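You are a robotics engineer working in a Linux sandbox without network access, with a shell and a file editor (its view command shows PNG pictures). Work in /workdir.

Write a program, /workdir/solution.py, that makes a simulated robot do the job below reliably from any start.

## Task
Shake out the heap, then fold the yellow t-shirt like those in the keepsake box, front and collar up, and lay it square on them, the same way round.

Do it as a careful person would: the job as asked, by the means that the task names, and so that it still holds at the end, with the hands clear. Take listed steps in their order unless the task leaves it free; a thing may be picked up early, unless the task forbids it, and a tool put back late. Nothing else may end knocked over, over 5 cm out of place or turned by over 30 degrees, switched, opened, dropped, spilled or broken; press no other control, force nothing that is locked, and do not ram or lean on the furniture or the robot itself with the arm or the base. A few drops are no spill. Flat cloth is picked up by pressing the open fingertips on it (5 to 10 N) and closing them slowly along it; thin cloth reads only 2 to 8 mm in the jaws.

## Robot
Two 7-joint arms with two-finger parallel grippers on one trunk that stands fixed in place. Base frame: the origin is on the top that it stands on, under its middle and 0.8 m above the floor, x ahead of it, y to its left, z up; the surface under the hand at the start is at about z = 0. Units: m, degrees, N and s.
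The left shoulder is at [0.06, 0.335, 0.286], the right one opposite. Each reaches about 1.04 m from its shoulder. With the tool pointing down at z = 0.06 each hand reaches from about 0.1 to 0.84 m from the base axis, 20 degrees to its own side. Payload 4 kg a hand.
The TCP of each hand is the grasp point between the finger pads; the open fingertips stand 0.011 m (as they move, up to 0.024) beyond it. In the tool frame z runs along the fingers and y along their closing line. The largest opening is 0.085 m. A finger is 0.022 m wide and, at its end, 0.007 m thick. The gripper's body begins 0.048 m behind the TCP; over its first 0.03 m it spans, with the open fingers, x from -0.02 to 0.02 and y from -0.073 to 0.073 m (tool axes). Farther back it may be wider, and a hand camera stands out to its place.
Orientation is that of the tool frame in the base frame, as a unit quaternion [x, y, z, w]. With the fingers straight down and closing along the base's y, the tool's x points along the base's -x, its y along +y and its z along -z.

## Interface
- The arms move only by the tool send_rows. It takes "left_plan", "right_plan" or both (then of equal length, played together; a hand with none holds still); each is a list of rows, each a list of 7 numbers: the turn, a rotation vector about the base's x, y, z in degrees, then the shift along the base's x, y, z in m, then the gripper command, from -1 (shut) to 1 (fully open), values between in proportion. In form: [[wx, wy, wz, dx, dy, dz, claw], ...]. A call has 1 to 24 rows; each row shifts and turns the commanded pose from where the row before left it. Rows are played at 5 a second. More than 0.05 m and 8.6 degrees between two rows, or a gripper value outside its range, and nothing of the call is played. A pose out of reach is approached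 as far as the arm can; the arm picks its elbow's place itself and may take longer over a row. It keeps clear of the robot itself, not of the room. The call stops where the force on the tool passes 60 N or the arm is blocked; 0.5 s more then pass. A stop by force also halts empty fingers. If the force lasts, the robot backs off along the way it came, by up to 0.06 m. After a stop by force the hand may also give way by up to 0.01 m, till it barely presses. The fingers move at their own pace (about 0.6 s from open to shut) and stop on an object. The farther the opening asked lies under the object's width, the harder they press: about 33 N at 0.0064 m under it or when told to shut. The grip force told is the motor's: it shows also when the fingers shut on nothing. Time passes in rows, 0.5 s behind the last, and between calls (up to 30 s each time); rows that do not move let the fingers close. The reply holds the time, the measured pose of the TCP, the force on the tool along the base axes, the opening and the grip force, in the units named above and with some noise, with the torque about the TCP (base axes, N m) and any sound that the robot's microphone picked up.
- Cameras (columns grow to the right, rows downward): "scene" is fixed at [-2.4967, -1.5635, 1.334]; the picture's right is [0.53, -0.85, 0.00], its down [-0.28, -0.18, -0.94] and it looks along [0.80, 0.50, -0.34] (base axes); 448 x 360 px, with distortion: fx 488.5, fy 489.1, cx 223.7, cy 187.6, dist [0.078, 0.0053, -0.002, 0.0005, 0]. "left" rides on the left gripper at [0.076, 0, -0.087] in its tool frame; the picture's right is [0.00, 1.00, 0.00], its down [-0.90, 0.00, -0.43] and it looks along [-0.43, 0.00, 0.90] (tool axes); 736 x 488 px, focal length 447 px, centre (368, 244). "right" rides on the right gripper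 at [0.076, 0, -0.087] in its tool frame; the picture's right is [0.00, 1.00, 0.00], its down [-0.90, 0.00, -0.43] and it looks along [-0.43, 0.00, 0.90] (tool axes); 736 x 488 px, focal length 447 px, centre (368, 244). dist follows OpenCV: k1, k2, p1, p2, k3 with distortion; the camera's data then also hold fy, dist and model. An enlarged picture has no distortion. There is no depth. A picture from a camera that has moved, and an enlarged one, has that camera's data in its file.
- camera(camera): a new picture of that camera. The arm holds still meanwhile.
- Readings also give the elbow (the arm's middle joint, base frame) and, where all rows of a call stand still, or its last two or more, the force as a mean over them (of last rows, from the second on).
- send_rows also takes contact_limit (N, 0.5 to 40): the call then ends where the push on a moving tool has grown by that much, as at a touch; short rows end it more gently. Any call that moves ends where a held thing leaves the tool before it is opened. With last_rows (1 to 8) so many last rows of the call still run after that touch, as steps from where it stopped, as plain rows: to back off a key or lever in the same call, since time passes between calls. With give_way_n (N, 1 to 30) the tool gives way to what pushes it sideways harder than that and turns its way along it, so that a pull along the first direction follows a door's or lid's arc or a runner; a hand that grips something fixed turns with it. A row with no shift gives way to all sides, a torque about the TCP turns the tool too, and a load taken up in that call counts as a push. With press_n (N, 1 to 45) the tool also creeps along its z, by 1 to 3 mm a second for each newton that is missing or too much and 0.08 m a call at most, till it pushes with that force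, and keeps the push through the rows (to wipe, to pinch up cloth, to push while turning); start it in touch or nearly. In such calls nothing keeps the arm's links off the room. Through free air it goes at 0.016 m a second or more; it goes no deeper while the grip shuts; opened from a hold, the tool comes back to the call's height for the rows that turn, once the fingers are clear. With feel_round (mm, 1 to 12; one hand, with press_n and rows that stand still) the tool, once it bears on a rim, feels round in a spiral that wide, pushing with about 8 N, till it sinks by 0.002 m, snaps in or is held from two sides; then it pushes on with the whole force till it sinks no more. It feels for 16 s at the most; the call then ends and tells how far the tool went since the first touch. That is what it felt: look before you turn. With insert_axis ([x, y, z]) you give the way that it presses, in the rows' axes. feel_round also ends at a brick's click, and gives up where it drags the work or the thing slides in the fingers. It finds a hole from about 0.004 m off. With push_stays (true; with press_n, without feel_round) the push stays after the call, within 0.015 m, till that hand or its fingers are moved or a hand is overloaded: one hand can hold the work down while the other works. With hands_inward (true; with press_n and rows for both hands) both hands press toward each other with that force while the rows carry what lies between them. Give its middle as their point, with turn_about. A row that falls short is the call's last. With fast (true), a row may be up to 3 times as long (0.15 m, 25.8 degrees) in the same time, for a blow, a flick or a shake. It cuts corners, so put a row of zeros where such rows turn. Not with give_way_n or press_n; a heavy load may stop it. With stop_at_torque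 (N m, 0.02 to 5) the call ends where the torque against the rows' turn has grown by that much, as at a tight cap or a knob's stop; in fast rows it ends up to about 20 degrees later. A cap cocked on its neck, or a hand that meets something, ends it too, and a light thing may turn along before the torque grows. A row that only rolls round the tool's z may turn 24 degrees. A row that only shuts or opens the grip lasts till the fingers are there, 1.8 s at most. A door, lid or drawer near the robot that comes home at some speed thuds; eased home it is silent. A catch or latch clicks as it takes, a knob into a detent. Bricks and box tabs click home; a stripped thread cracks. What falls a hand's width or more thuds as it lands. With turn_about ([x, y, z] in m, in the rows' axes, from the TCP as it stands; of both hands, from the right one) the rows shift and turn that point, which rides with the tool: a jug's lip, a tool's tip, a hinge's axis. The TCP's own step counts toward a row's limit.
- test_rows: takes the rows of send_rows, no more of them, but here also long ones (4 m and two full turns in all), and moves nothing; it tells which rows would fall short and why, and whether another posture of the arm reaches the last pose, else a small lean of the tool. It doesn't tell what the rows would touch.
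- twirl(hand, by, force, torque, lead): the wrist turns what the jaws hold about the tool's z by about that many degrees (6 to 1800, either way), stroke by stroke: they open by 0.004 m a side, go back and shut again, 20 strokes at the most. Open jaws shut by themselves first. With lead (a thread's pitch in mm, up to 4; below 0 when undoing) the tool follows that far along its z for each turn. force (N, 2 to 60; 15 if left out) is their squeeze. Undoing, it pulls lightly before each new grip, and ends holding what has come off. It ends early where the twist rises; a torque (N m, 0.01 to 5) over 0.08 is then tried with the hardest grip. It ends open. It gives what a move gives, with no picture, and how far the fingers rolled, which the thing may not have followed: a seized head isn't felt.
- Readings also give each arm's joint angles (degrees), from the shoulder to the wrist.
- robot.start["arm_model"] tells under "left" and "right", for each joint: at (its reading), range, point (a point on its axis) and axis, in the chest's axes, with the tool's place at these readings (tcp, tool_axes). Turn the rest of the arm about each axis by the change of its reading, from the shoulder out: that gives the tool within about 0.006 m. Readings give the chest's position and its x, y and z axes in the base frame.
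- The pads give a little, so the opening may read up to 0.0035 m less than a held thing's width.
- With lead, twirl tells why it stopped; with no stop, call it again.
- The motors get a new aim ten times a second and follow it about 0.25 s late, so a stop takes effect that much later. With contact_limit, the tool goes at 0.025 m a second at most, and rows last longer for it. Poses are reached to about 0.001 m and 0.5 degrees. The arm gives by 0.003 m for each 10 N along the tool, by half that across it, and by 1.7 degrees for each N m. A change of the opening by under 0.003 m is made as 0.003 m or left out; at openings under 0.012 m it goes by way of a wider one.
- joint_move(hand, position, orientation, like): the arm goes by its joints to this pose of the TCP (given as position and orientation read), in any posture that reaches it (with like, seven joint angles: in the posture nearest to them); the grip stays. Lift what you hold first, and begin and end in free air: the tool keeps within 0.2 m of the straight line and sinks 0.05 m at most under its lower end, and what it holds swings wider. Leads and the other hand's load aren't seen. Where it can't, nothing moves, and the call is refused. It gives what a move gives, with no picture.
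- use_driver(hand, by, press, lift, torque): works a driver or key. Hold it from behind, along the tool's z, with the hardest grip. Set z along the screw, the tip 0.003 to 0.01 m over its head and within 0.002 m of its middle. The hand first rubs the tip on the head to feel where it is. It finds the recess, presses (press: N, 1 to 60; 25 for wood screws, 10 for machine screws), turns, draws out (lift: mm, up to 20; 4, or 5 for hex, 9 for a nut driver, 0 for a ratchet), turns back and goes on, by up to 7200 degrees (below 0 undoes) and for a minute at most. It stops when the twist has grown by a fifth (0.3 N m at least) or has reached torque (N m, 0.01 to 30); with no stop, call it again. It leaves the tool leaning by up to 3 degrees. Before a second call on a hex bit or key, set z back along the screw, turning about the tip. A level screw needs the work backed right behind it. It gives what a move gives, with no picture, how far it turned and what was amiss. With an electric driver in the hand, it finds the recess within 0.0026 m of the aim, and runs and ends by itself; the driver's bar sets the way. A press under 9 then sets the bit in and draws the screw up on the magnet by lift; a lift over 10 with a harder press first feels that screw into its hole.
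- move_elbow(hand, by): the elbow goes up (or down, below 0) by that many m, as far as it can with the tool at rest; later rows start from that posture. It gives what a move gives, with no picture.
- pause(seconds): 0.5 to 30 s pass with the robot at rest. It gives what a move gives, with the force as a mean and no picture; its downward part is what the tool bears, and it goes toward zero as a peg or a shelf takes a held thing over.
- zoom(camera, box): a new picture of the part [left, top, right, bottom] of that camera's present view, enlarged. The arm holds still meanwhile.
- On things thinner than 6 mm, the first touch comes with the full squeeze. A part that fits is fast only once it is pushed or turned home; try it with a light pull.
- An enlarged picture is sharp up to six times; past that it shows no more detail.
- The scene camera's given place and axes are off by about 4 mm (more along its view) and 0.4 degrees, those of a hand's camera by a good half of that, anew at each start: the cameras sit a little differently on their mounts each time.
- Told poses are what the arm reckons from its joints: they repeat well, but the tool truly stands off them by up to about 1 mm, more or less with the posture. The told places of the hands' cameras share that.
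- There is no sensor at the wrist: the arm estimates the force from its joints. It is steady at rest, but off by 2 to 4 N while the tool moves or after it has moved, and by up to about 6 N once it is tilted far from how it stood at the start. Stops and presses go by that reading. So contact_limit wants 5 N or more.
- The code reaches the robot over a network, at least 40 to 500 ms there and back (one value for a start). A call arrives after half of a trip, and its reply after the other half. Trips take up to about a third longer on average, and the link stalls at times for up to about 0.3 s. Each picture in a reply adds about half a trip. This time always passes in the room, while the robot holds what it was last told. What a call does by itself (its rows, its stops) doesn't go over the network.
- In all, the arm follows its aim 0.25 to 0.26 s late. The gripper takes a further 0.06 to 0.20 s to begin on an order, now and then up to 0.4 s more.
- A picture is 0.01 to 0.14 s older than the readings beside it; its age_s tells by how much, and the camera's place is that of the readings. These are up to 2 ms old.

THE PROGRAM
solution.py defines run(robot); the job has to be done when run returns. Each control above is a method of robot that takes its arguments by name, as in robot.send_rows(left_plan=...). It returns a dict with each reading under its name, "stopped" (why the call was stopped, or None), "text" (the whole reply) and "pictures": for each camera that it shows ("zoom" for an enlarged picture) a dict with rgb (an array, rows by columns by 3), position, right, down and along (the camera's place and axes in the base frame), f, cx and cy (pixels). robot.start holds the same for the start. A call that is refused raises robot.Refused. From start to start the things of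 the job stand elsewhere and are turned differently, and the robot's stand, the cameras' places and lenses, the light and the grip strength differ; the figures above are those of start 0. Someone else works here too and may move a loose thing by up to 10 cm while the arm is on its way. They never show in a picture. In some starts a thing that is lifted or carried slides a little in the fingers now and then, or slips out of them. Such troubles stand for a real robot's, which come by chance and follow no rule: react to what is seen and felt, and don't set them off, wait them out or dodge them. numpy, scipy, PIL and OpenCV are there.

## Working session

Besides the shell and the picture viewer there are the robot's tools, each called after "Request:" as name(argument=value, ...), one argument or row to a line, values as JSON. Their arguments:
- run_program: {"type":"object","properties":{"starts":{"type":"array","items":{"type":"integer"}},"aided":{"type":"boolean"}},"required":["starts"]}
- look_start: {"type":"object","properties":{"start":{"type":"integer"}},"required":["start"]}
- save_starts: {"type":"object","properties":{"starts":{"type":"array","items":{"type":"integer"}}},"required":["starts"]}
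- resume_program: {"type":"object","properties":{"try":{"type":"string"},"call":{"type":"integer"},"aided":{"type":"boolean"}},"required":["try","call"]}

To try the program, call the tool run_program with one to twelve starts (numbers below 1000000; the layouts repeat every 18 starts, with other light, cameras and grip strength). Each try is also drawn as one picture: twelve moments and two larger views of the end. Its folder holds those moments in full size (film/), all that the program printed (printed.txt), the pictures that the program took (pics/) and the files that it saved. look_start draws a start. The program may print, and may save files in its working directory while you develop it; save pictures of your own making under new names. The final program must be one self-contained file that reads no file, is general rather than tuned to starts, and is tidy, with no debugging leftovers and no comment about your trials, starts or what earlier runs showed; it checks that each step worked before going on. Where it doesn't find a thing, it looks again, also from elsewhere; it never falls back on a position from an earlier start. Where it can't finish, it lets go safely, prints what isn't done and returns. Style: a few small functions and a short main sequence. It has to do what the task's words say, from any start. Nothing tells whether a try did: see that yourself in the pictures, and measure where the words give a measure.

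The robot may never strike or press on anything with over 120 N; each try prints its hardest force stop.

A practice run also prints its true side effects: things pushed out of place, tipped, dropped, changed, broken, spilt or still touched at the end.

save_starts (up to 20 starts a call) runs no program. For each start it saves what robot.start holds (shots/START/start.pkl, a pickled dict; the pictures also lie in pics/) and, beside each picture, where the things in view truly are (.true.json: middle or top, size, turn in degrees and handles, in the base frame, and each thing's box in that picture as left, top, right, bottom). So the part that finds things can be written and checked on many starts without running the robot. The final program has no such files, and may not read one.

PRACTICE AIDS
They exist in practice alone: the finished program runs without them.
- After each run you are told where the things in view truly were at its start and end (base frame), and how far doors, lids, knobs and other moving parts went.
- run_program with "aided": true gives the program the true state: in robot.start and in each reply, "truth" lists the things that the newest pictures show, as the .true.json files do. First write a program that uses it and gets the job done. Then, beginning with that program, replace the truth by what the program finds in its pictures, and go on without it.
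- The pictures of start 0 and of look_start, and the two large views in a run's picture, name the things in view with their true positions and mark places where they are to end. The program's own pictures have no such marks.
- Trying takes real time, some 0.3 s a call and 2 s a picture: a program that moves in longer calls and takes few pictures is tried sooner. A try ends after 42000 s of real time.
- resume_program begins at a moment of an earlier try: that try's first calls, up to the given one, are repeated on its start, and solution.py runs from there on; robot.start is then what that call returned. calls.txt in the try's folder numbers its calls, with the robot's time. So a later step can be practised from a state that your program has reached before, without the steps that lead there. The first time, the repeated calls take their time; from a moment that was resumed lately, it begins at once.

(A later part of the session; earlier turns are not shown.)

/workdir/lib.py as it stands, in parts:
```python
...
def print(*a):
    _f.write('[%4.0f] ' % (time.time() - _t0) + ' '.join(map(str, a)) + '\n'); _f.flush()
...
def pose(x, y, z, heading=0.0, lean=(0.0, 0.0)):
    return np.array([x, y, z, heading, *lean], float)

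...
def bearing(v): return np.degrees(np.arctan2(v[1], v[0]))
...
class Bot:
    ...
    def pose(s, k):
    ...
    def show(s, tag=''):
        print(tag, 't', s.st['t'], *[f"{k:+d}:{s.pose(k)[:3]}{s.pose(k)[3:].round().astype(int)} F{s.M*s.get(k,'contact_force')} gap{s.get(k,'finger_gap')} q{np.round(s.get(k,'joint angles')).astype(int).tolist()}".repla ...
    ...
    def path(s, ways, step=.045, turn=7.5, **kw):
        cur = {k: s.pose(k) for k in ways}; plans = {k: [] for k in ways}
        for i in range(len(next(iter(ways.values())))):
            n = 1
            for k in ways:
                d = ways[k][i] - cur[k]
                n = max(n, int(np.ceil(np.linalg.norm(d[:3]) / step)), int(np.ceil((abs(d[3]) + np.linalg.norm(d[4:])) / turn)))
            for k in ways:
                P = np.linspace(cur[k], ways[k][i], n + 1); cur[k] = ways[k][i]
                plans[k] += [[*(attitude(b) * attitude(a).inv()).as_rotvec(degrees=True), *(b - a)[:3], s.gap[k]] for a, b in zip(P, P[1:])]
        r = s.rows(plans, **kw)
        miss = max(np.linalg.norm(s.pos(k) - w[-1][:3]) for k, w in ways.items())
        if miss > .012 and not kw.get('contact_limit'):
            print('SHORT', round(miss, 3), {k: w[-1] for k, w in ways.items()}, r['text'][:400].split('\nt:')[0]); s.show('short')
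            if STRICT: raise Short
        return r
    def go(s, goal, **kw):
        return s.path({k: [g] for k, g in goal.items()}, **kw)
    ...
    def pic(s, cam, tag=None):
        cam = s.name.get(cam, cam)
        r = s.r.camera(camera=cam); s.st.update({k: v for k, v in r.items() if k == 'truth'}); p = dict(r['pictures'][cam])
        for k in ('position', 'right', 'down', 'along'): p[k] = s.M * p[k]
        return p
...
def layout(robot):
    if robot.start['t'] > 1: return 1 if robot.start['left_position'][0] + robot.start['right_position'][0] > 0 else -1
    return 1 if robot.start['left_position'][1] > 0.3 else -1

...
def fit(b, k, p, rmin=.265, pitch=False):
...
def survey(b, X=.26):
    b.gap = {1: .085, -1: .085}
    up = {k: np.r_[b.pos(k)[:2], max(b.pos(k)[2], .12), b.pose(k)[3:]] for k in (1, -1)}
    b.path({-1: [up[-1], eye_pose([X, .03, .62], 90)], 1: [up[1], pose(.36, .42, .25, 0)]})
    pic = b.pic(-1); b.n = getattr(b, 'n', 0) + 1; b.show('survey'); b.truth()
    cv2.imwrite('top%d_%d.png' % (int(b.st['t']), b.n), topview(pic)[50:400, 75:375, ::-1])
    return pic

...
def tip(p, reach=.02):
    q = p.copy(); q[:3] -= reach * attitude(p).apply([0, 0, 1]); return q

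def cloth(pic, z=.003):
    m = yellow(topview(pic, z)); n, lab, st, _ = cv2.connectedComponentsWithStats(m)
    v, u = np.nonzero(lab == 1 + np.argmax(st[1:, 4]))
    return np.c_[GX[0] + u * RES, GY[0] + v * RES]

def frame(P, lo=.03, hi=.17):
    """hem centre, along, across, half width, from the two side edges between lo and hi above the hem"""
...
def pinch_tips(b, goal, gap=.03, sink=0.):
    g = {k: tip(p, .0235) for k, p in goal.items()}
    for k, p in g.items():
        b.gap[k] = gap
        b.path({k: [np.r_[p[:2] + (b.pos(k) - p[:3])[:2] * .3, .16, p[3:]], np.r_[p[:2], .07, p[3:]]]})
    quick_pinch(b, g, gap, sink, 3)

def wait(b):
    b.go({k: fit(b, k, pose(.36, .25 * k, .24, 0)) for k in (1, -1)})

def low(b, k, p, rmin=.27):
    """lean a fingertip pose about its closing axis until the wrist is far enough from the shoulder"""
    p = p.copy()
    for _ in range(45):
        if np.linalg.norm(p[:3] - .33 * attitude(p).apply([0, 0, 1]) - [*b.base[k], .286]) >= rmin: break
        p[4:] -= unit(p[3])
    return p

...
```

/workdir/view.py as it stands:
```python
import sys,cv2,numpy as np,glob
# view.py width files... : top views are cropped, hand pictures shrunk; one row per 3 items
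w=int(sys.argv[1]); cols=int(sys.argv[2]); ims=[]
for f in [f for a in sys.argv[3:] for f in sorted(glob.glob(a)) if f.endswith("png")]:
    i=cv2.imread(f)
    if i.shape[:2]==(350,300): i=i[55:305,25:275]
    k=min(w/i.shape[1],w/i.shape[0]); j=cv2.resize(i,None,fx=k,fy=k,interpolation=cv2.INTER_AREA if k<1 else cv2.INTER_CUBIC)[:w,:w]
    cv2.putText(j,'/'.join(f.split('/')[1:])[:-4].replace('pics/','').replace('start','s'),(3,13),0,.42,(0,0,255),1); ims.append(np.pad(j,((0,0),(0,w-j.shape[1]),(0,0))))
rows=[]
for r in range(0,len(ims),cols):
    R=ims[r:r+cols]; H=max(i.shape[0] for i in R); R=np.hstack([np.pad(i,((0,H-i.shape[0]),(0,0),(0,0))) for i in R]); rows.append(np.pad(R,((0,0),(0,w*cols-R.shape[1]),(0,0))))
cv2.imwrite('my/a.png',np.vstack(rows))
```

View /workdir/my/a.png

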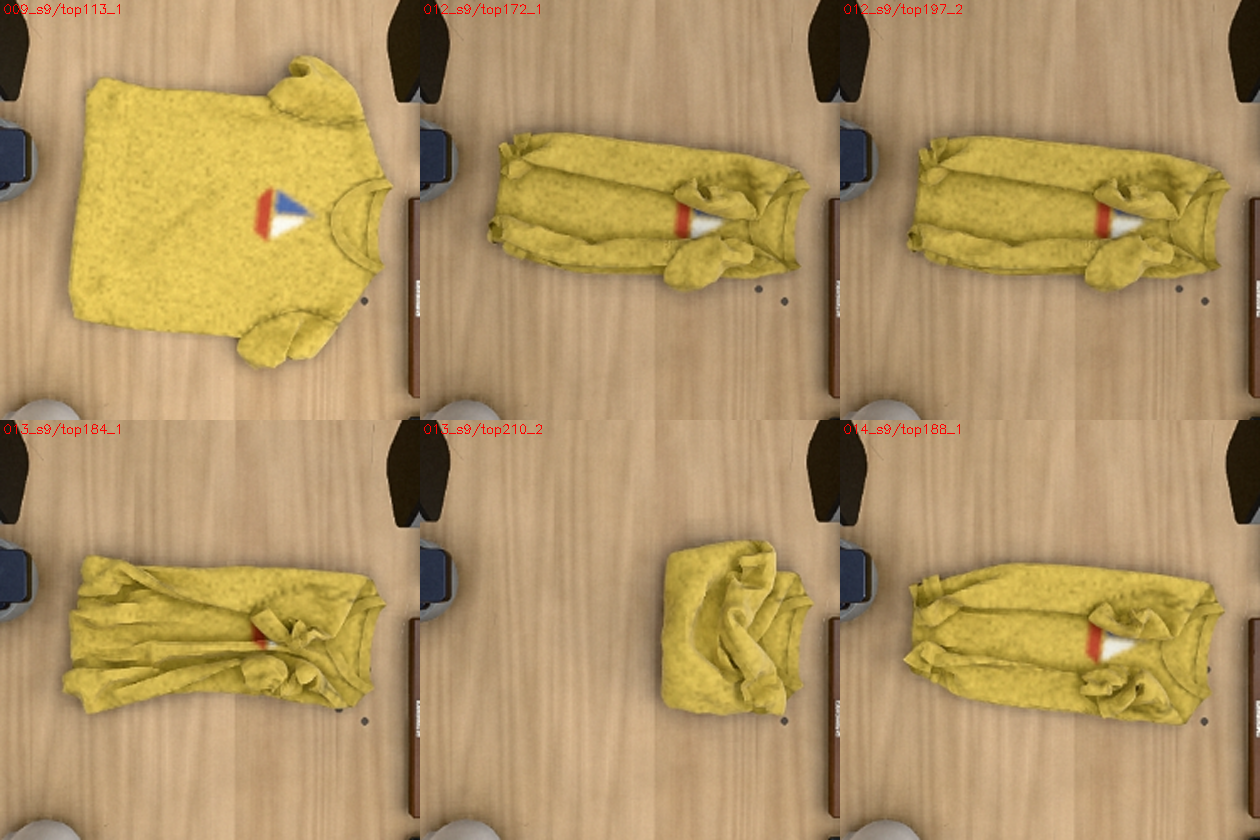

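```bash
cd /workdir; cat mk.sh; python3 - <<'E'
import re
s=open('lib.py').read()
s=s.replace("""r['text'][:400].split('\\nt:')[0])""","""[l for l in r['text'].split('\\n') if not l.startswith(('left_','right_','t:','chest'))])""")
open('lib.py','w').write(s)
E
cat > e11.py <<'E'
def under(b, s, P, F, vf=.088):
    o, a, c, hw = F; u, v = (P - o) @ a, (P - o) @ c * s
    line = abs(v - vf) < .004; u0, u1 = u[line].min(), u[line].max(); print('line', u0, u1)
    def at(k, v, z, pull=0):
        p = pose(*(o + a * (u0 + .012 - pull if k == s else u1 - .014 + pull) + c * s * v), z, bearing(a))
        return low(b, k, p)
    wait(b)
    pinch_tips(b, {k: at(k, vf, 0) for k in (s, -s)})
    def way(pts): b.path({k: [tip(at(k, vf + dv, z, .002)) for dv, z in pts] for k in (s, -s)}, step=.03)
    way([(-.022, .03), (-.07, .09), (-.135, .135)]); b.show('up'); b.pic(s)
    way([(-.098, .10), (-.05, .04), (-.018, .022), (-.006, .012)]); b.show('down'); b.pic(s)
    b.gap = {1: .025, -1: .025}
    b.path({k: [tip(at(k, vf + dv, z)) for dv, z in ((-.005, .013), (-.004, .014), (-.003, .015), (.003, .04), (.01, .1))] for k in (s, -s)})
    b.go({-s: pose(.38, -.15 * s, .2, 0), s: fit(b, s, pose(.2, .18 * s, .16, 0))}); wait(b)

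def run(robot):
    b = Bot(robot, layout(robot)); b.show('resume')
    P = cloth(b.pic(-1)); F = frame(P); print('frame', F)
    under(b, 1, P, F)
    P = cloth(survey(b))
    o, a, c, hw = F; u, v = (P - o) @ a, (P - o) @ c
    E = np.array([[v[abs(u - x) < .004].min(), v[abs(u - x) < .004].max()] for x in np.arange(.02, .34, .03)]); print(E.T)
    F = (o + c * (np.median(E[:6, 0]) + hw), a, c, hw)
    under(b, -1, P, F)
    survey(b)
E
./mk.sh e11.py
```

```text
#!/bin/bash
cat lib.py "$1" > solution.py
```

Request:
resume_program(
  try="009_start9",
  call=48,
  aided=true,
)

```text
start 9: the program ran to its end; ended at 180 s after 29 calls; force stops 0; side effects: none; picture: runs/015_start9/film.png
truly, at the start (base frame, m): small yellow t-shirt middle [0.079, 0.144, 0.023], its own corners (two of the hem, then the upper outer ends) [[0.162, 0.183, 0.002], [0.08, 0.224, 0.015], [0.006, 0.217, 0.011], [0.136, 0.052, 0.001]], the middle of its top edge [-0.033, 0.153, 0.015], 24% lying open; label printer print key middle [0.434, 0.597, 0.029], slid to -0.0 (shut 0.0, open 0.003); label printer z key middle [0.434, 0.651, 0.029], slid to -0.0 (shut 0.0, open 0.003); label printer r key middle [0.461, 0.628, 0.029], slid to -0.0 (shut 0.0, open 0.003); label printer q key middle [0.461, 0.651, 0.029], slid to -0.0 (shut 0.0, open 0.003); label printer y key middle [0.434, 0.673, 0.029], slid to -0.0 (shut 0.0, open 0.003); label printer p key middle [0.461, 0.673, 0.029], slid to -0.0 (shut 0.0, open 0.003); label printer i key middle [0.488, 0.628, 0.029], slid to -0.0 (shut 0.0, open 0.003); label printer delete key middle [0.488, 0.597, 0.029], slid to -0.0 (shut 0.0, open 0.003); label printer h key middle [0.488, 0.651, 0.029], slid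 to -0.0 (shut 0.0, open 0.003); label printer x key middle [0.434, 0.696, 0.029], slid to -0.0 (shut 0.0, open 0.003); label printer g key middle [0.488, 0.673, 0.029], slid to -0.0 (shut 0.0, open 0.003); label printer o key middle [0.461, 0.696, 0.029], slid to -0.0 (shut 0.0, open 0.003); tape lid middle [0.555, 0.634, 0.053], turned to -0.0 degrees (shut 0.0, open 105.0); label printer w key middle [0.434, 0.718, 0.029], slid to -0.0 (shut 0.0, open 0.003); label printer f key middle [0.488, 0.696, 0.029], slid to -0.0 (shut 0.0, open 0.003)
truly, at the end (base frame, m): small yellow t-shirt middle [0.284, 0.066, 0.01], its own corners (two of the hem, then the upper outer ends) [[0.086, 0.09, 0.008], [0.103, 0.006, 0.01], [0.377, 0.069, 0.001], [0.371, 0.065, 0.002]], the middle of its top edge [0.457, 0.081, 0.002], 56% lying open; rubber stamp middle [0.37, 0.51, 0.039], turned 90.0 degrees; label printer print key middle [0.434, 0.597, 0.029], slid to -0.0 (shut 0.0, open 0.003); loan card middle [0.23, 0.5, 0.001], turned -180.0 degrees; hole punch lever middle [0.638, 0.42, 0.114], turned to -0.0 degrees (shut 0.0, open 48.0); label printer delete key middle [0.488, 0.597, 0.029], slid to -0.0 (shut 0.0, open 0.003); hole punch middle [0.597, 0.42, 0.034], turned -90.0 degrees; ink pad middle [0.27, 0.63, 0.008], turned -90.0 degrees; tape lid middle [0.555, 0.634, 0.053], turned to -0.0 degrees (shut 0.0, open 105.0); embossing press lever middle [0.626, 0.16, 0.118], turned to -0.0 degrees (shut 0.0, open 48.0); label printer middle [0.507, 0.733, 0.025], turned -90.0 degrees; folded blue t-shirt middle [0.029, 0.526, 0.034], turned -89.0 degrees; folded pink t-shirt middle [0.024, 0.519, 0.014], turned -91.0 degrees; keepsake box middle [0.028, 0.52, 0.012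], turned -90.0 degrees; embossing press middle [0.597, 0.16, 0.036], turned -90.0 degrees
truly, parts that move: label printer print key slides from 0 (shut) to 3 (open) mm: -0 at the start, -0 to -0 on the way, -0 at the end; label printer z key slides from 0 (shut) to 3 (open) mm: -0 at the start, -0 to -0 on the way, -0 at the end; label printer r key slides from 0 (shut) to 3 (open) mm: -0 at the start, -0 to -0 on the way, -0 at the end; label printer q key slides from 0 (shut) to 3 (open) mm: -0 at the start, -0 to -0 on the way, -0 at the end; label printer y key slides from 0 (shut) to 3 (open) mm: -0 at the start, -0 to -0 on the way, -0 at the end; label printer p key slides from 0 (shut) to 3 (open) mm: -0 at the start, -0 to -0 on the way, -0 at the end; label printer i key slides from 0 (shut) to 3 (open) mm: -0 at the start, -0 to -0 on the way, -0 at the end; label printer delete key slides from 0 (shut) to 3 (open) mm: -0 at the start, -0 to -0 on the way, -0 at the end
```

```bash
cd /workdir; cut -c1-260 runs/015_start9/log.txt; python3 view.py 420 3 'runs/015_start9/top*.png' 'runs/015_start9/pics/*left.png' 'runs/015_start9/pics/*right.png'
```

```text
[   2] resume t 113.2 +1:[0.361 0.419 0.249][0 0 0] F[-0.1 1.7 0.8] gap0.0851 q[30, 6, 51, 114, -5, 63, 23] -1:[ 0.261 -0.002 0.508][90 0 25] F[-0.6 0.  2.4] gap0.0851 q[-37, 16, -106, 76, 6, 85, 24]
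[   4] frame (array([0.09 , 0.049]), array([0.996, 0.087]), array([-0.087,  0.996]), np.float64(0.145755796023912))
[   4] line -0.001759903033406954 0.34700694906079305
[  17] down t 124.5 +1:[0.104 0.139 0.028][ 5 -32 -3] F[0.4 0.5 6.3] gap0.0308 q[53, 42, 18, 140, -55, 41, 13] -1:[0.414 0.167 0.026][5 0 0] F[-0.4 -1.1 7.3] gap0.03 q[37, 64, -41, 67, 41, 63, -74]
[ 126] shut t 131.5 +1:[0.104 0.14 0.028][ 5 -32 -3] F[-0.5 1.3 3.4] gap0.0028 q[53, 42, 18, 140, -55, 41, 13] -1:[0.414 0.167 0.027][5 0 0] F[0.6 0.7 5.5] gap0.0036 q[36, 64, -41, 67, 41, 63, -74]
[ 156] up t 134.2 +1:[0.102 0.002 0.154][5 0 0] F[ 0.  1.6 -0.6] gap0.0025 q[126, 22, 56, 122, -24, 48, -60] -1:[0.426 0.03 0.152][5 0 0] F[ 0. -0.7 1.7] gap0.0036 q[18, 45, -48, 84, 35, 66, -67]
[ 182] down t 136.9 +1:[0.101 0.133 0.029][ 5 -31 -3] F[ 0.8 1.6 -0.8] gap0.0025 q[54, 41, 17, 140, -56, 40, 12] -1:[0.417 0.16 0.032][5 0 0] F[-0.8 -1.4 3. ] gap0.0036 q[36, 63, -40, 68, 40, 63, -73]
[ 207] survey t 149.5 +1:[0.36 0.42 0.249][0 0 0] F[1.7 2.8 0.9] gap0.0851 q[38, 6, 61, 114, -6, 63, 25] -1:[ 0.26 -0.001 0.508][90 0 26] F[-0.2 -0.8 2.3] gap0.0851 q[-39, 15, -107, 77, 4, 84, 25]
[ 207] TRUTH centre=[0.284, 0.046, 0.008] top_z=0.033 own_corners=[[0.091, 0.092, 0.011], [0.117, -0.074, 0.002], [0.37, -0.114, 0.001], [0.369, 0.068, 0.006]] lies_open=0.73 neck=[0.457, 0.085, 0.006]
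[ 207] [[-0.144 -0.14  -0.139 -0.14  -0.14  -0.141 -0.14  -0.164 -0.197 -0.185 -0.16 ]
 [ 0.091  0.095  0.098  0.099  0.099  0.1    0.098  0.099  0.1    0.1    0.1  ]]
[ 207] line 0.0008145893542519947 0.3567801256658704
[ 219] down t 160.7 +1:[ 0.439 -0.003 0.026][5 0 0] F[-1.6 1.7 4.8] gap0.03 q[60, 49, 32, 95, -34, 46, -18] -1:[ 0.109 -0.032 0.026][5 0 0] F[ 0.6 -1.6 10.9] gap0.0305 q[59, 37, -29, 133, 52, 22, -128]
[ 248] shut t 163.7 +1:[ 0.439 -0.003 0.027][5 0 0] F[0.2 3. 4.3] gap0.0031 q[60, 49, 32, 95, -34, 46, -18] -1:[ 0.11 -0.032 0.026][5 1 0] F[-0.4 -1.9 8.3] gap0.0036 q[60, 36, -29, 133, 52, 22, -128]
[ 333] up t 166.7 +1:[0.428 0.13 0.152][5 0 0] F[-0.2 3.2 0.4] gap0.0031 q[56, 29, 39, 106, -22, 53, -12] -1:[0.096 0.102 0.153][5 0 0] F[ 0.8 -0.4 -0.1] gap0.0031 q[54, 36, -48, 101, 31, 58, -108]
[ 393] down t 169.2 +1:[0.44 0.004 0.033][5 0 0] F[-1.8 3.6 1.4] gap0.0031 q[60, 48, 32, 96, -33, 46, -18] -1:[ 0.107 -0.026 0.033][5 0 0] F[ 1. -0.4 1.5] gap0.0031 q[57, 36, -32, 132, 50, 24, -126]
[ 422] survey t 180.2 +1:[0.36 0.42 0.249][0 0 0] F[0.9 1.1 0.5] gap0.0851 q[36, 6, 59, 114, -6, 63, 25] -1:[ 0.26 -0.002 0.509][90 0 26] F[ 0.4 -0.1 2.4] gap0.0851 q[-42, 13, -106, 77, 1, 84, 28]
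[ 422] TRUTH centre=[0.284, 0.066, 0.01] top_z=0.029 own_corners=[[0.086, 0.09, 0.008], [0.103, 0.006, 0.01], [0.377, 0.069, 0.001], [0.371, 0.065, 0.002]] lies_open=0.56 neck=[0.457, 0.081, 0.002]
```

View /workdir/my/a.png

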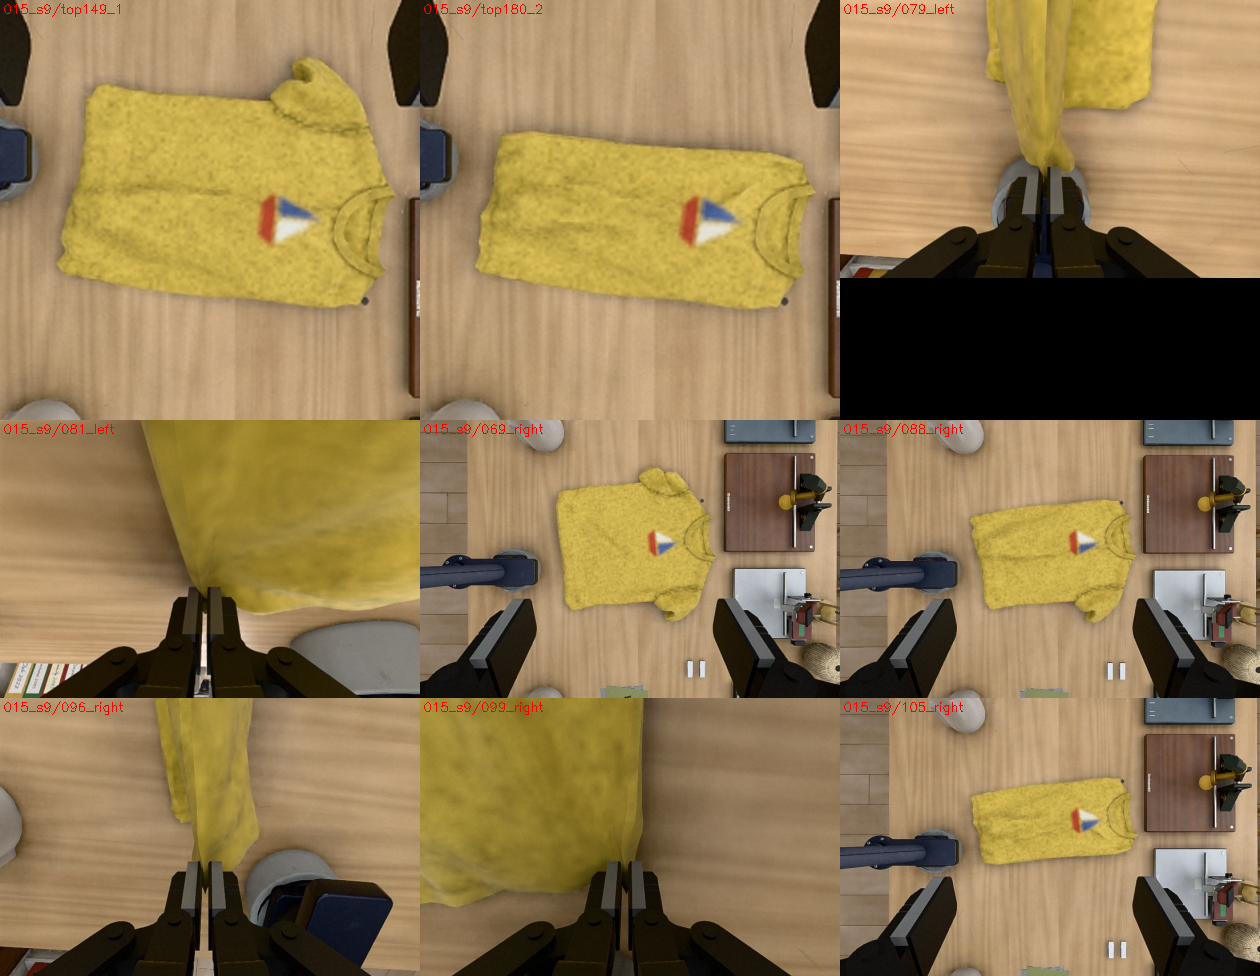

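```bash
cd /workdir; tail -3 runs/015_start9/calls.txt
cat > e12.py <<'E'
def run(robot):
    b = Bot(robot, layout(robot)); b.show('resume')
    P = cloth(b.pic(-1), .008); o, a, c, hw = frame(P, .05, .3); u, v = (P - o) @ a, (P - o) @ c; L = np.percentile(u, 99.9); print('strip', o, a, hw, L)
    uf = L - .19
    def at(k, du, z, pull=0):
        return pose(*(o + a * (uf + du) + c * k * (hw - .018 + pull)), z, bearing(c * k), -c * k * 4)
    wait(b)
    pinch_tips(b, {k: at(k, 0, 0) for k in (1, -1)}, .035)
    def way(pts): b.path({k: [tip(at(k, du, z, .002)) for du, z in pts] for k in (1, -1)}, step=.03)
    way([(.022, .03), (.08, .1), (.17, .19)]); b.show('up'); b.pic(1)
    way([(.135, .15), (.05, .05), (.018, .026), (.006, .015)]); b.show('down'); b.pic(1)
    b.gap = {1: .03, -1: .03}
    b.path({k: [tip(at(k, du, z)) for du, z in ((.005, .016), (.004, .017), (.003, .018), (-.003, .045), (-.01, .1))] for k in (1, -1)})
    wait(b)
    P = cloth(survey(b), .012); o, a, c, hw = frame(P, .02, .14); print('packet', o, a, hw, np.percentile((P - o) @ a, 99.9))
E
./mk.sh e12.py
```

```text
75 175.5 s send_rows
76 180.2 s send_rows
77 180.3 s camera
```

Request:
resume_program(
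  try="015_start9",
  call=77,
  aided=true,
)

```text
start 9: the program ran to its end; ended at 218 s after 14 calls; force stops 0; side effects: none; picture: runs/016_start9/film.png
truly, at the start (base frame, m): small yellow t-shirt middle [0.079, 0.144, 0.023], its own corners (two of the hem, then the upper outer ends) [[0.162, 0.183, 0.002], [0.08, 0.224, 0.015], [0.006, 0.217, 0.011], [0.136, 0.052, 0.001]], the middle of its top edge [-0.033, 0.153, 0.015], 24% lying open; label printer print key middle [0.434, 0.597, 0.029], slid to -0.0 (shut 0.0, open 0.003); label printer z key middle [0.434, 0.651, 0.029], slid to -0.0 (shut 0.0, open 0.003); label printer r key middle [0.461, 0.628, 0.029], slid to -0.0 (shut 0.0, open 0.003); label printer q key middle [0.461, 0.651, 0.029], slid to -0.0 (shut 0.0, open 0.003); label printer y key middle [0.434, 0.673, 0.029], slid to -0.0 (shut 0.0, open 0.003); label printer p key middle [0.461, 0.673, 0.029], slid to -0.0 (shut 0.0, open 0.003); label printer i key middle [0.488, 0.628, 0.029], slid to -0.0 (shut 0.0, open 0.003); label printer delete key middle [0.488, 0.597, 0.029], slid to -0.0 (shut 0.0, open 0.003); label printer h key middle [0.488, 0.651, 0.029], slid to -0.0 (shut 0.0, open 0.003); label printer x key middle [0.434, 0.696, 0.029], slid to -0.0 (shut 0.0, open 0.003); label printer g key middle [0.488, 0.673, 0.029], slid to -0.0 (shut 0.0, open 0.003); label printer o key middle [0.461, 0.696, 0.029], slid to -0.0 (shut 0.0, open 0.003); tape lid middle [0.555, 0.634, 0.053], turned to -0.0 degrees (shut 0.0, open 105.0); label printer w key middle [0.434, 0.718, 0.029], slid to -0.0 (shut 0.0, open 0.003); label printer f key middle [0.488, 0.696, 0.029], slid to -0.0 (shut 0.0,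 open 0.003)
truly, at the end (base frame, m): small yellow t-shirt middle [0.344, 0.074, 0.015], its own corners (two of the hem, then the upper outer ends) [[0.403, 0.144, 0.002], [0.415, -0.009, 0.012], [0.389, 0.071, 0.008], [0.372, 0.094, 0.027]], the middle of its top edge [0.445, 0.088, 0.002], 33% lying open; rubber stamp middle [0.37, 0.51, 0.039], turned 90.0 degrees; label printer print key middle [0.434, 0.597, 0.029], slid to -0.0 (shut 0.0, open 0.003); loan card middle [0.23, 0.5, 0.001], turned -180.0 degrees; hole punch lever middle [0.638, 0.42, 0.114], turned to -0.0 degrees (shut 0.0, open 48.0); label printer delete key middle [0.488, 0.597, 0.029], slid to -0.0 (shut 0.0, open 0.003); hole punch middle [0.597, 0.42, 0.034], turned -90.0 degrees; ink pad middle [0.27, 0.63, 0.008], turned -90.0 degrees; tape lid middle [0.555, 0.634, 0.053], turned to -0.0 degrees (shut 0.0, open 105.0); embossing press lever middle [0.626, 0.16, 0.118], turned to -0.0 degrees (shut 0.0, open 48.0); label printer middle [0.507, 0.733, 0.025], turned -90.0 degrees; folded blue t-shirt middle [0.029, 0.526, 0.034], turned -89.0 degrees; folded pink t-shirt middle [0.024, 0.519, 0.014], turned -91.0 degrees; keepsake box middle [0.028, 0.52, 0.012], turned -90.0 degrees; embossing press middle [0.597, 0.16, 0.036], turned -90.0 degrees
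truly, parts that move: label printer print key slides from 0 (shut) to 3 (open) mm: -0 at the start, -0 to -0 on the way, -0 at the end; label printer z key slides from 0 (shut) to 3 (open) mm: -0 at the start, -0 to -0 on the way, -0 at the end; label printer r key slides from 0 (shut) to 3 (open) mm: -0 at the start, -0 to -0 on the way, -0 at the end; label printer q key slides from 0 (shut) to 3 (open) mm: -0 at the start, -0 to -0 on the way, -0 at the end; label printer y key slides from 0 (shut) to 3 (open) mm: -0 at the start, -0 to -0 on the way, -0 at the end; label printer p key slides from 0 (shut) to 3 (open) mm: -0 at the start, -0 to -0 on the way, -0 at the end; label printer i key slides from 0 (shut) to 3 (open) mm: -0 at the start, -0 to -0 on the way, -0 at the end; label printer delete key slides from 0 (shut) to 3 (open) mm: -0 at the start, -0 to -0 on the way, -0 at the end
```

```bash
cd /workdir; cut -c1-260 runs/016_start9/log.txt; tail -1 runs/016_start9/calls.txt; python3 view.py 420 3 'runs/016_start9/top*.png' 'runs/016_start9/pics/*left.png'
```

```text
[ 360] resume t 180.3 +1:[0.36 0.42 0.25][0 0 0] F[1. 1. 0.6] gap0.0851 q[36, 6, 59, 114, -6, 63, 25] -1:[ 0.26 -0.002 0.509][90 0 26] F[-0.7 -0.1 2.6] gap0.0851 q[-42, 13, -106, 77, 1, 84, 28]
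[ 361] strip [0.078 0.051] [0.995 0.104] 0.09133804625733041 0.38164354734854705
[ 379] down t 194.4 +1:[0.261 0.145 0.025][96 1 -4] F[ 1.1 1.7 15.7] gap0.0356 q[52, 32, 16, 142, -70, 12, -65] -1:[ 0.277 -0.004 0.027][-84  0  4] F[-0.5 -1.2 10.6] gap0.0356 q[44, 38, -13, 120, 16, 21, -153]
[ 463] shut t 201.3 +1:[0.261 0.146 0.027][96 1 -4] F[ 1.2 3.7 10.9] gap0.0084 q[52, 31, 18, 142, -68, 13, -66] -1:[ 0.278 -0.004 0.028][-84  0  4] F[ 0.3 -0.8 10.3] gap0.0081 q[44, 37, -14, 120, 15, 21, -153]
[ 489] up t 204.3 +1:[0.43 0.165 0.208][96 1 -4] F[ 0.7 0.6 -0.3] gap0.0039 q[58, 22, 51, 106, -25, 60, -94] -1:[0.446 0.011 0.207][-84  0  4] F[-0.1 -0.8 -0.3] gap0.0053 q[27, 33, -20, 83, 9, 64, -132]
[ 544] down t 207.1 +1:[0.266 0.148 0.035][96 0 -4] F[0.4 1.7 3.1] gap0.0039 q[55, 30, 23, 141, -62, 17, -70] -1:[ 0.282 -0.004 0.035][-84  0  4] F[ 0. -0.7 3.3] gap0.0053 q[44, 36, -13, 119, 14, 22, -151]
[ 570] survey t 218.1 +1:[0.361 0.419 0.249][0 0 0] F[-1.2 1.8 0.6] gap0.0851 q[38, 6, 60, 114, -6, 63, 25] -1:[ 0.26 -0.001 0.508][90 0 25] F[ 0.1 -0.5 2.5] gap0.0851 q[-3, -3, -42, 77, -21, 88, 47]
[ 570] TRUTH centre=[0.344, 0.074, 0.015] top_z=0.04 own_corners=[[0.403, 0.144, 0.002], [0.415, -0.009, 0.012], [0.389, 0.071, 0.008], [0.372, 0.094, 0.027]] lies_open=0.33 neck=[0.445, 0.088, 0.002]
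[ 570] packet [0.243 0.072] [0.997 0.082] 0.10201844979592078 0.2101148533332637
91 218.2 s camera
```

View /workdir/my/a.png

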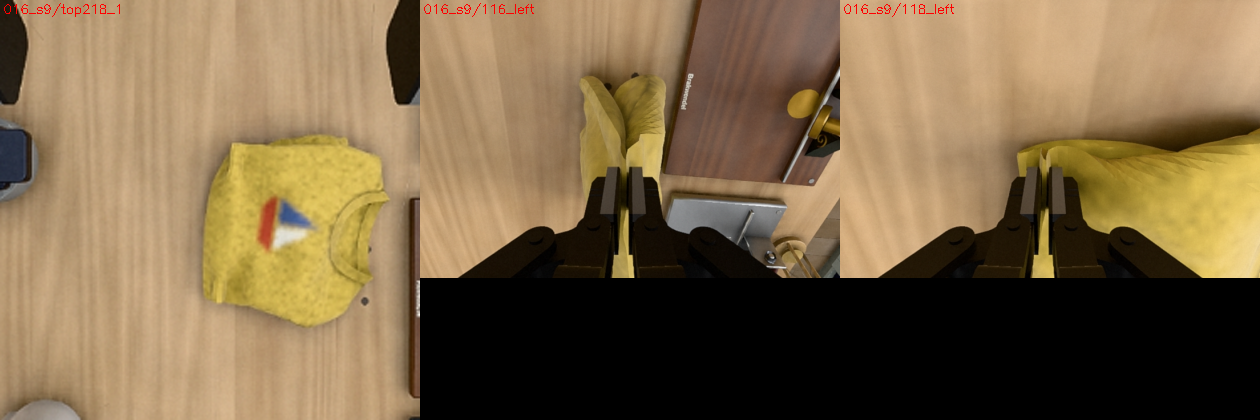

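```bash
cd /workdir; ls runs/016_start9/pics runs/016_start9/film; python3 - <<'E'
import cv2,glob,numpy as np
f=sorted(glob.glob('runs/016_start9/pics/*right.png'))[-1]
i=cv2.imread(f); a=cv2.resize(i[90:330,340:580],None,fx=2.6,fy=2.6,interpolation=cv2.INTER_CUBIC)
f=sorted(glob.glob('runs/016_start9/pics/*left.png'))[0]
j=cv2.imread(f)[90:330,230:470]; j=cv2.resize(j,None,fx=2.6,fy=2.6,interpolation=cv2.INTER_CUBIC)
cv2.imwrite('my/a.png',np.hstack([a,j]))
E
```

```text
runs/016_start9/film:
00_109s.png
01_117s.png
02_125s.png
03_131s.png
04_140s.png
05_150s.png
06_169s.png
07_180s.png
08_193s.png
09_204s.png
10_218s.png
11_218s.png

runs/016_start9/pics:
106_right.json
106_right.png
107_right.json
107_right.png
116_left.json
116_left.png
118_left.json
118_left.png
123_right.json
123_right.png
```

View /workdir/my/a.png

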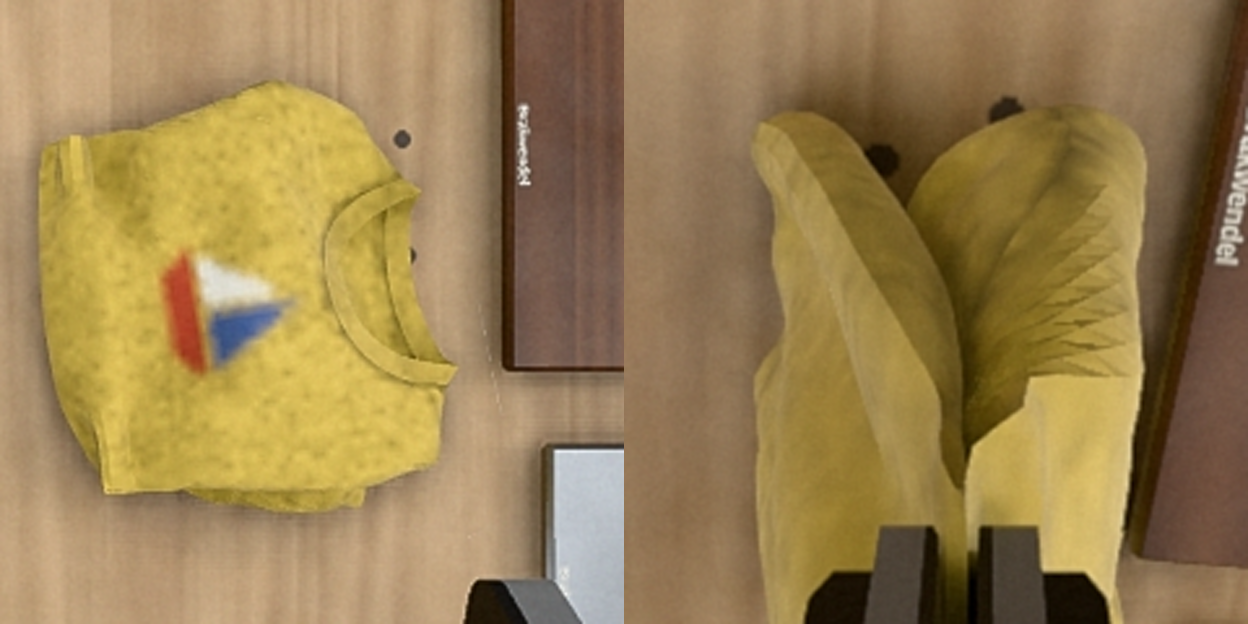

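```bash
cd /workdir
cat > e13.py <<'E'
def run(robot):
    b = Bot(robot, layout(robot)); b.show('resume')
    P = cloth(b.pic(-1), .008); o, a, c, hw = frame(P, .05, .3); u, v = (P - o) @ a, (P - o) @ c; L = np.percentile(u, 99.9); print('strip', o, a, hw, L)
    vs = hw - .018; top = {k: u[abs(v - k * vs) < .004].max() for k in (1, -1)}; print(top)
    us = min(top.values()) - .012
    def at(k, du, z, pull=0):
        return fit(b, k, tip(pose(*(o + a * (us + du) + c * k * (vs + pull)), z, bearing(c), -c * k * (3 if k > 0 else 18))), pitch=False)
    wait(b)
    pinch_tips(b, {k: pose(*(o + a * us + c * k * vs), 0, bearing(c), -c * k * (3 if k > 0 else 18)) for k in (1, -1)}, .03); b.pic(-1)
    def way(pts): b.path({k: [at(k, du, z, .003) for du, z in pts] for k in (1, -1)}, step=.035)
    way([(0, .03), (-.005, us + .005), (-.04, us - .02), (-.1, us - .085), (-.175, us - .165)]); b.show('half'); b.pic(-1)
    way([(-.13, .145), (-.07, .115), (-.03, .065), (-.012, .022)]); b.show('down'); b.pic(-1)
    b.gap = {1: .025, -1: .025}
    b.path({k: [at(k, du, z) for du, z in ((-.012, .021), (-.012, .022), (-.012, .023), (-.005, .045), (0, .1))] for k in (1, -1)})
    wait(b)
    P = cloth(survey(b), .012); o, a, c, hw = frame(P, .02, .14); print('packet', o, a, hw, np.percentile((P - o) @ a, 99.9))
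E
./mk.sh e13.py
```

```text
(no output)
```

Request:
resume_program(
  try="015_start9",
  call=77,
  aided=true,
)

```text
start 9: the program ran to its end; ended at 222 s after 15 calls; force stops 0; side effects: none; picture: runs/017_start9/film.png
truly, at the start (base frame, m): small yellow t-shirt middle [0.079, 0.144, 0.023], its own corners (two of the hem, then the upper outer ends) [[0.162, 0.183, 0.002], [0.08, 0.224, 0.015], [0.006, 0.217, 0.011], [0.136, 0.052, 0.001]], the middle of its top edge [-0.033, 0.153, 0.015], 24% lying open; label printer print key middle [0.434, 0.597, 0.029], slid to -0.0 (shut 0.0, open 0.003); label printer z key middle [0.434, 0.651, 0.029], slid to -0.0 (shut 0.0, open 0.003); label printer r key middle [0.461, 0.628, 0.029], slid to -0.0 (shut 0.0, open 0.003); label printer q key middle [0.461, 0.651, 0.029], slid to -0.0 (shut 0.0, open 0.003); label printer y key middle [0.434, 0.673, 0.029], slid to -0.0 (shut 0.0, open 0.003); label printer p key middle [0.461, 0.673, 0.029], slid to -0.0 (shut 0.0, open 0.003); label printer i key middle [0.488, 0.628, 0.029], slid to -0.0 (shut 0.0, open 0.003); label printer delete key middle [0.488, 0.597, 0.029], slid to -0.0 (shut 0.0, open 0.003); label printer h key middle [0.488, 0.651, 0.029], slid to -0.0 (shut 0.0, open 0.003); label printer x key middle [0.434, 0.696, 0.029], slid to -0.0 (shut 0.0, open 0.003); label printer g key middle [0.488, 0.673, 0.029], slid to -0.0 (shut 0.0, open 0.003); label printer o key middle [0.461, 0.696, 0.029], slid to -0.0 (shut 0.0, open 0.003); tape lid middle [0.555, 0.634, 0.053], turned to -0.0 degrees (shut 0.0, open 105.0); label printer w key middle [0.434, 0.718, 0.029], slid to -0.0 (shut 0.0, open 0.003); label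 printer f key middle [0.488, 0.696, 0.029], slid to -0.0 (shut 0.0, open 0.003)
truly, at the end (base frame, m): small yellow t-shirt middle [0.35, 0.074, 0.014], its own corners (two of the hem, then the upper outer ends) [[0.381, 0.158, 0.002], [0.38, -0.001, 0.002], [0.326, 0.021, 0.009], [0.314, 0.207, 0.001]], the middle of its top edge [0.442, 0.083, 0.007], 35% lying open; rubber stamp middle [0.37, 0.51, 0.039], turned 90.0 degrees; label printer print key middle [0.434, 0.597, 0.029], slid to -0.0 (shut 0.0, open 0.003); loan card middle [0.23, 0.5, 0.001], turned -180.0 degrees; hole punch lever middle [0.638, 0.42, 0.114], turned to -0.0 degrees (shut 0.0, open 48.0); label printer delete key middle [0.488, 0.597, 0.029], slid to -0.0 (shut 0.0, open 0.003); label printer r key middle [0.461, 0.628, 0.029], slid to -0.0 (shut 0.0, open 0.003); label printer z key middle [0.434, 0.651, 0.029], slid to -0.0 (shut 0.0, open 0.003); hole punch middle [0.597, 0.42, 0.034], turned -90.0 degrees; ink pad middle [0.27, 0.63, 0.008], turned -90.0 degrees; tape lid middle [0.555, 0.634, 0.053], turned to -0.0 degrees (shut 0.0, open 105.0); embossing press lever middle [0.626, 0.16, 0.118], turned to -0.0 degrees (shut 0.0, open 48.0); label printer middle [0.507, 0.733, 0.025], turned -90.0 degrees; folded blue t-shirt middle [0.029, 0.526, 0.034], turned -89.0 degrees; folded pink t-shirt middle [0.024, 0.519, 0.014], turned -91.0 degrees; keepsake box middle [0.028, 0.52, 0.012], turned -90.0 degrees
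truly, parts that move: label printer print key slides from 0 (shut) to 3 (open) mm: -0 at the start, -0 to -0 on the way, -0 at the end; label printer z key slides from 0 (shut) to 3 (open) mm: -0 at the start, -0 to -0 on the way, -0 at the end; label printer r key slides from 0 (shut) to 3 (open) mm: -0 at the start, -0 to -0 on the way, -0 at the end; label printer q key slides from 0 (shut) to 3 (open) mm: -0 at the start, -0 to -0 on the way, -0 at the end; label printer y key slides from 0 (shut) to 3 (open) mm: -0 at the start, -0 to -0 on the way, -0 at the end; label printer p key slides from 0 (shut) to 3 (open) mm: -0 at the start, -0 to -0 on the way, -0 at the end; label printer i key slides from 0 (shut) to 3 (open) mm: -0 at the start, -0 to -0 on the way, -0 at the end; label printer delete key slides from 0 (shut) to 3 (open) mm: -0 at the start, -0 to -0 on the way, -0 at the end
```

```bash
cd /workdir; cut -c1-260 runs/017_start9/log.txt; tail -1 runs/017_start9/calls.txt; python3 view.py 420 3 'runs/017_start9/top*.png' $(ls runs/017_start9/pics/*right.png | tail -4 | head -3)
```

```text
[   0] resume t 180.3 +1:[0.36 0.42 0.25][0 0 0] F[1. 1. 0.6] gap0.0851 q[36, 6, 59, 114, -6, 63, 25] -1:[ 0.26 -0.002 0.509][90 0 26] F[-0.7 -0.1 2.6] gap0.0851 q[-42, 13, -106, 77, 1, 84, 28]
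[   1] strip [0.078 0.051] [0.995 0.103] 0.09144282871084777 0.3818559324426024
[   1] {1: np.float64(0.3630626137575652), -1: np.float64(0.37444785771206357)}
[  21] down t 195.8 +1:[0.42 0.161 0.027][96 0 -3] F[-0.4 1.7 11.1] gap0.0305 q[53, 44, 45, 118, -56, 40, -67] -1:[0.435 0.008 0.029][96 -2 18] F[-2. -0.8 12.3] gap0.0277 q[-2, 61, -59, 103, 59, 39, 15]
[ 116] shut t 202.8 +1:[0.42 0.161 0.028][96 0 -3] F[-2.4 1.9 9.1] gap0.0045 q[53, 44, 44, 119, -56, 40, -67] -1:[0.435 0.009 0.029][96 -2 18] F[-1.3 -0.6 9.7] gap0.0084 q[-2, 61, -59, 103, 59, 38, 15]
[ 176] half t 208.4 +1:[0.245 0.146 0.203][96 0 -3] F[-0.5 0.7 1.2] gap0.0039 q[105, -2, 62, 129, 0, 50, -138] -1:[ 0.263 -0.014 0.202][96 -2 18] F[-0.8 -0.2 1.8] gap0.0039 q[-12, 33, -83, 120, 35, 44, 8]
[ 204] down t 211.0 +1:[0.408 0.163 0.042][96 0 -3] F[0.8 2.4 0. ] gap0.0039 q[50, 39, 37, 120, -46, 35, -75] -1:[0.424 0.004 0.04 ][96 -2 18] F[-0.4 1.1 3.3] gap0.0039 q[-1, 58, -56, 105, 54, 36, 16]
[ 233] survey t 221.7 +1:[0.361 0.421 0.251][0 0 0] F[0.5 1.8 0. ] gap0.0848 q[25, 5, 46, 114, -4, 63, 22] -1:[ 0.259 -0.001 0.509][90 0 25] F[-0.4 0.2 2.2] gap0.0851 q[-31, -6, -65, 77, -26, 90, 52]
[ 233] TRUTH centre=[0.35, 0.074, 0.014] top_z=0.044 own_corners=[[0.381, 0.158, 0.002], [0.38, -0.001, 0.002], [0.326, 0.021, 0.009], [0.314, 0.207, 0.001]] lies_open=0.35 neck=[0.442, 0.083, 0.007]
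[ 233] packet [0.263 0.081] [0.995 0.1  ] 0.12557357712497955 0.18985178236939418
92 221.8 s camera
```

View /workdir/my/a.png

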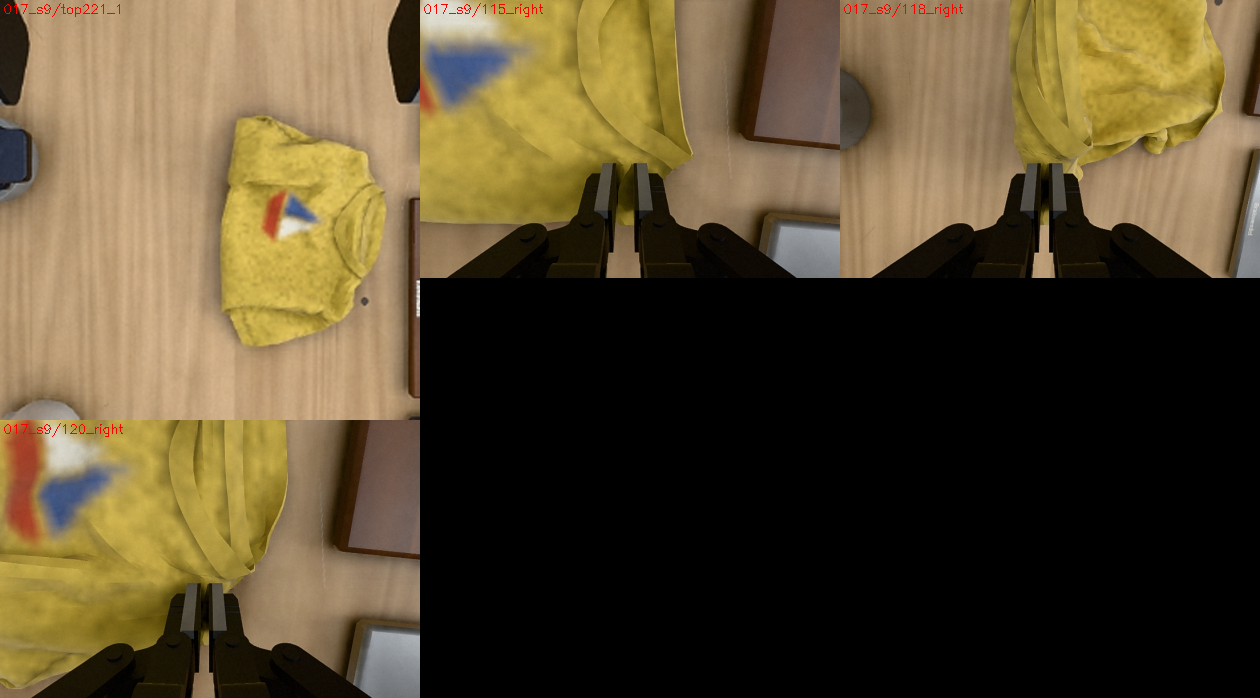

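```bash
cd /workdir; ls runs/017_start9/film; python3 - <<'E'
import cv2,glob,numpy as np
fs=sorted(glob.glob('runs/017_start9/pics/*right.png'))
a=cv2.imread(fs[-3]); b=cv2.imread(fs[-1])[60:360,320:600]; b=cv2.resize(b,None,fx=488/300,fy=488/300,interpolation=cv2.INTER_CUBIC)
cv2.imwrite('my/a.png',np.hstack([a,b]))
print(cv2.imread(sorted(glob.glob('runs/017_start9/film/*'))[0]).shape)
E
```

```text
00_180s.png
01_180s.png
02_194s.png
03_194s.png
04_194s.png
05_208s.png
06_208s.png
07_222s.png
08_222s.png
09_222s.png
10_222s.png
11_222s.png
(400, 640, 3)
```

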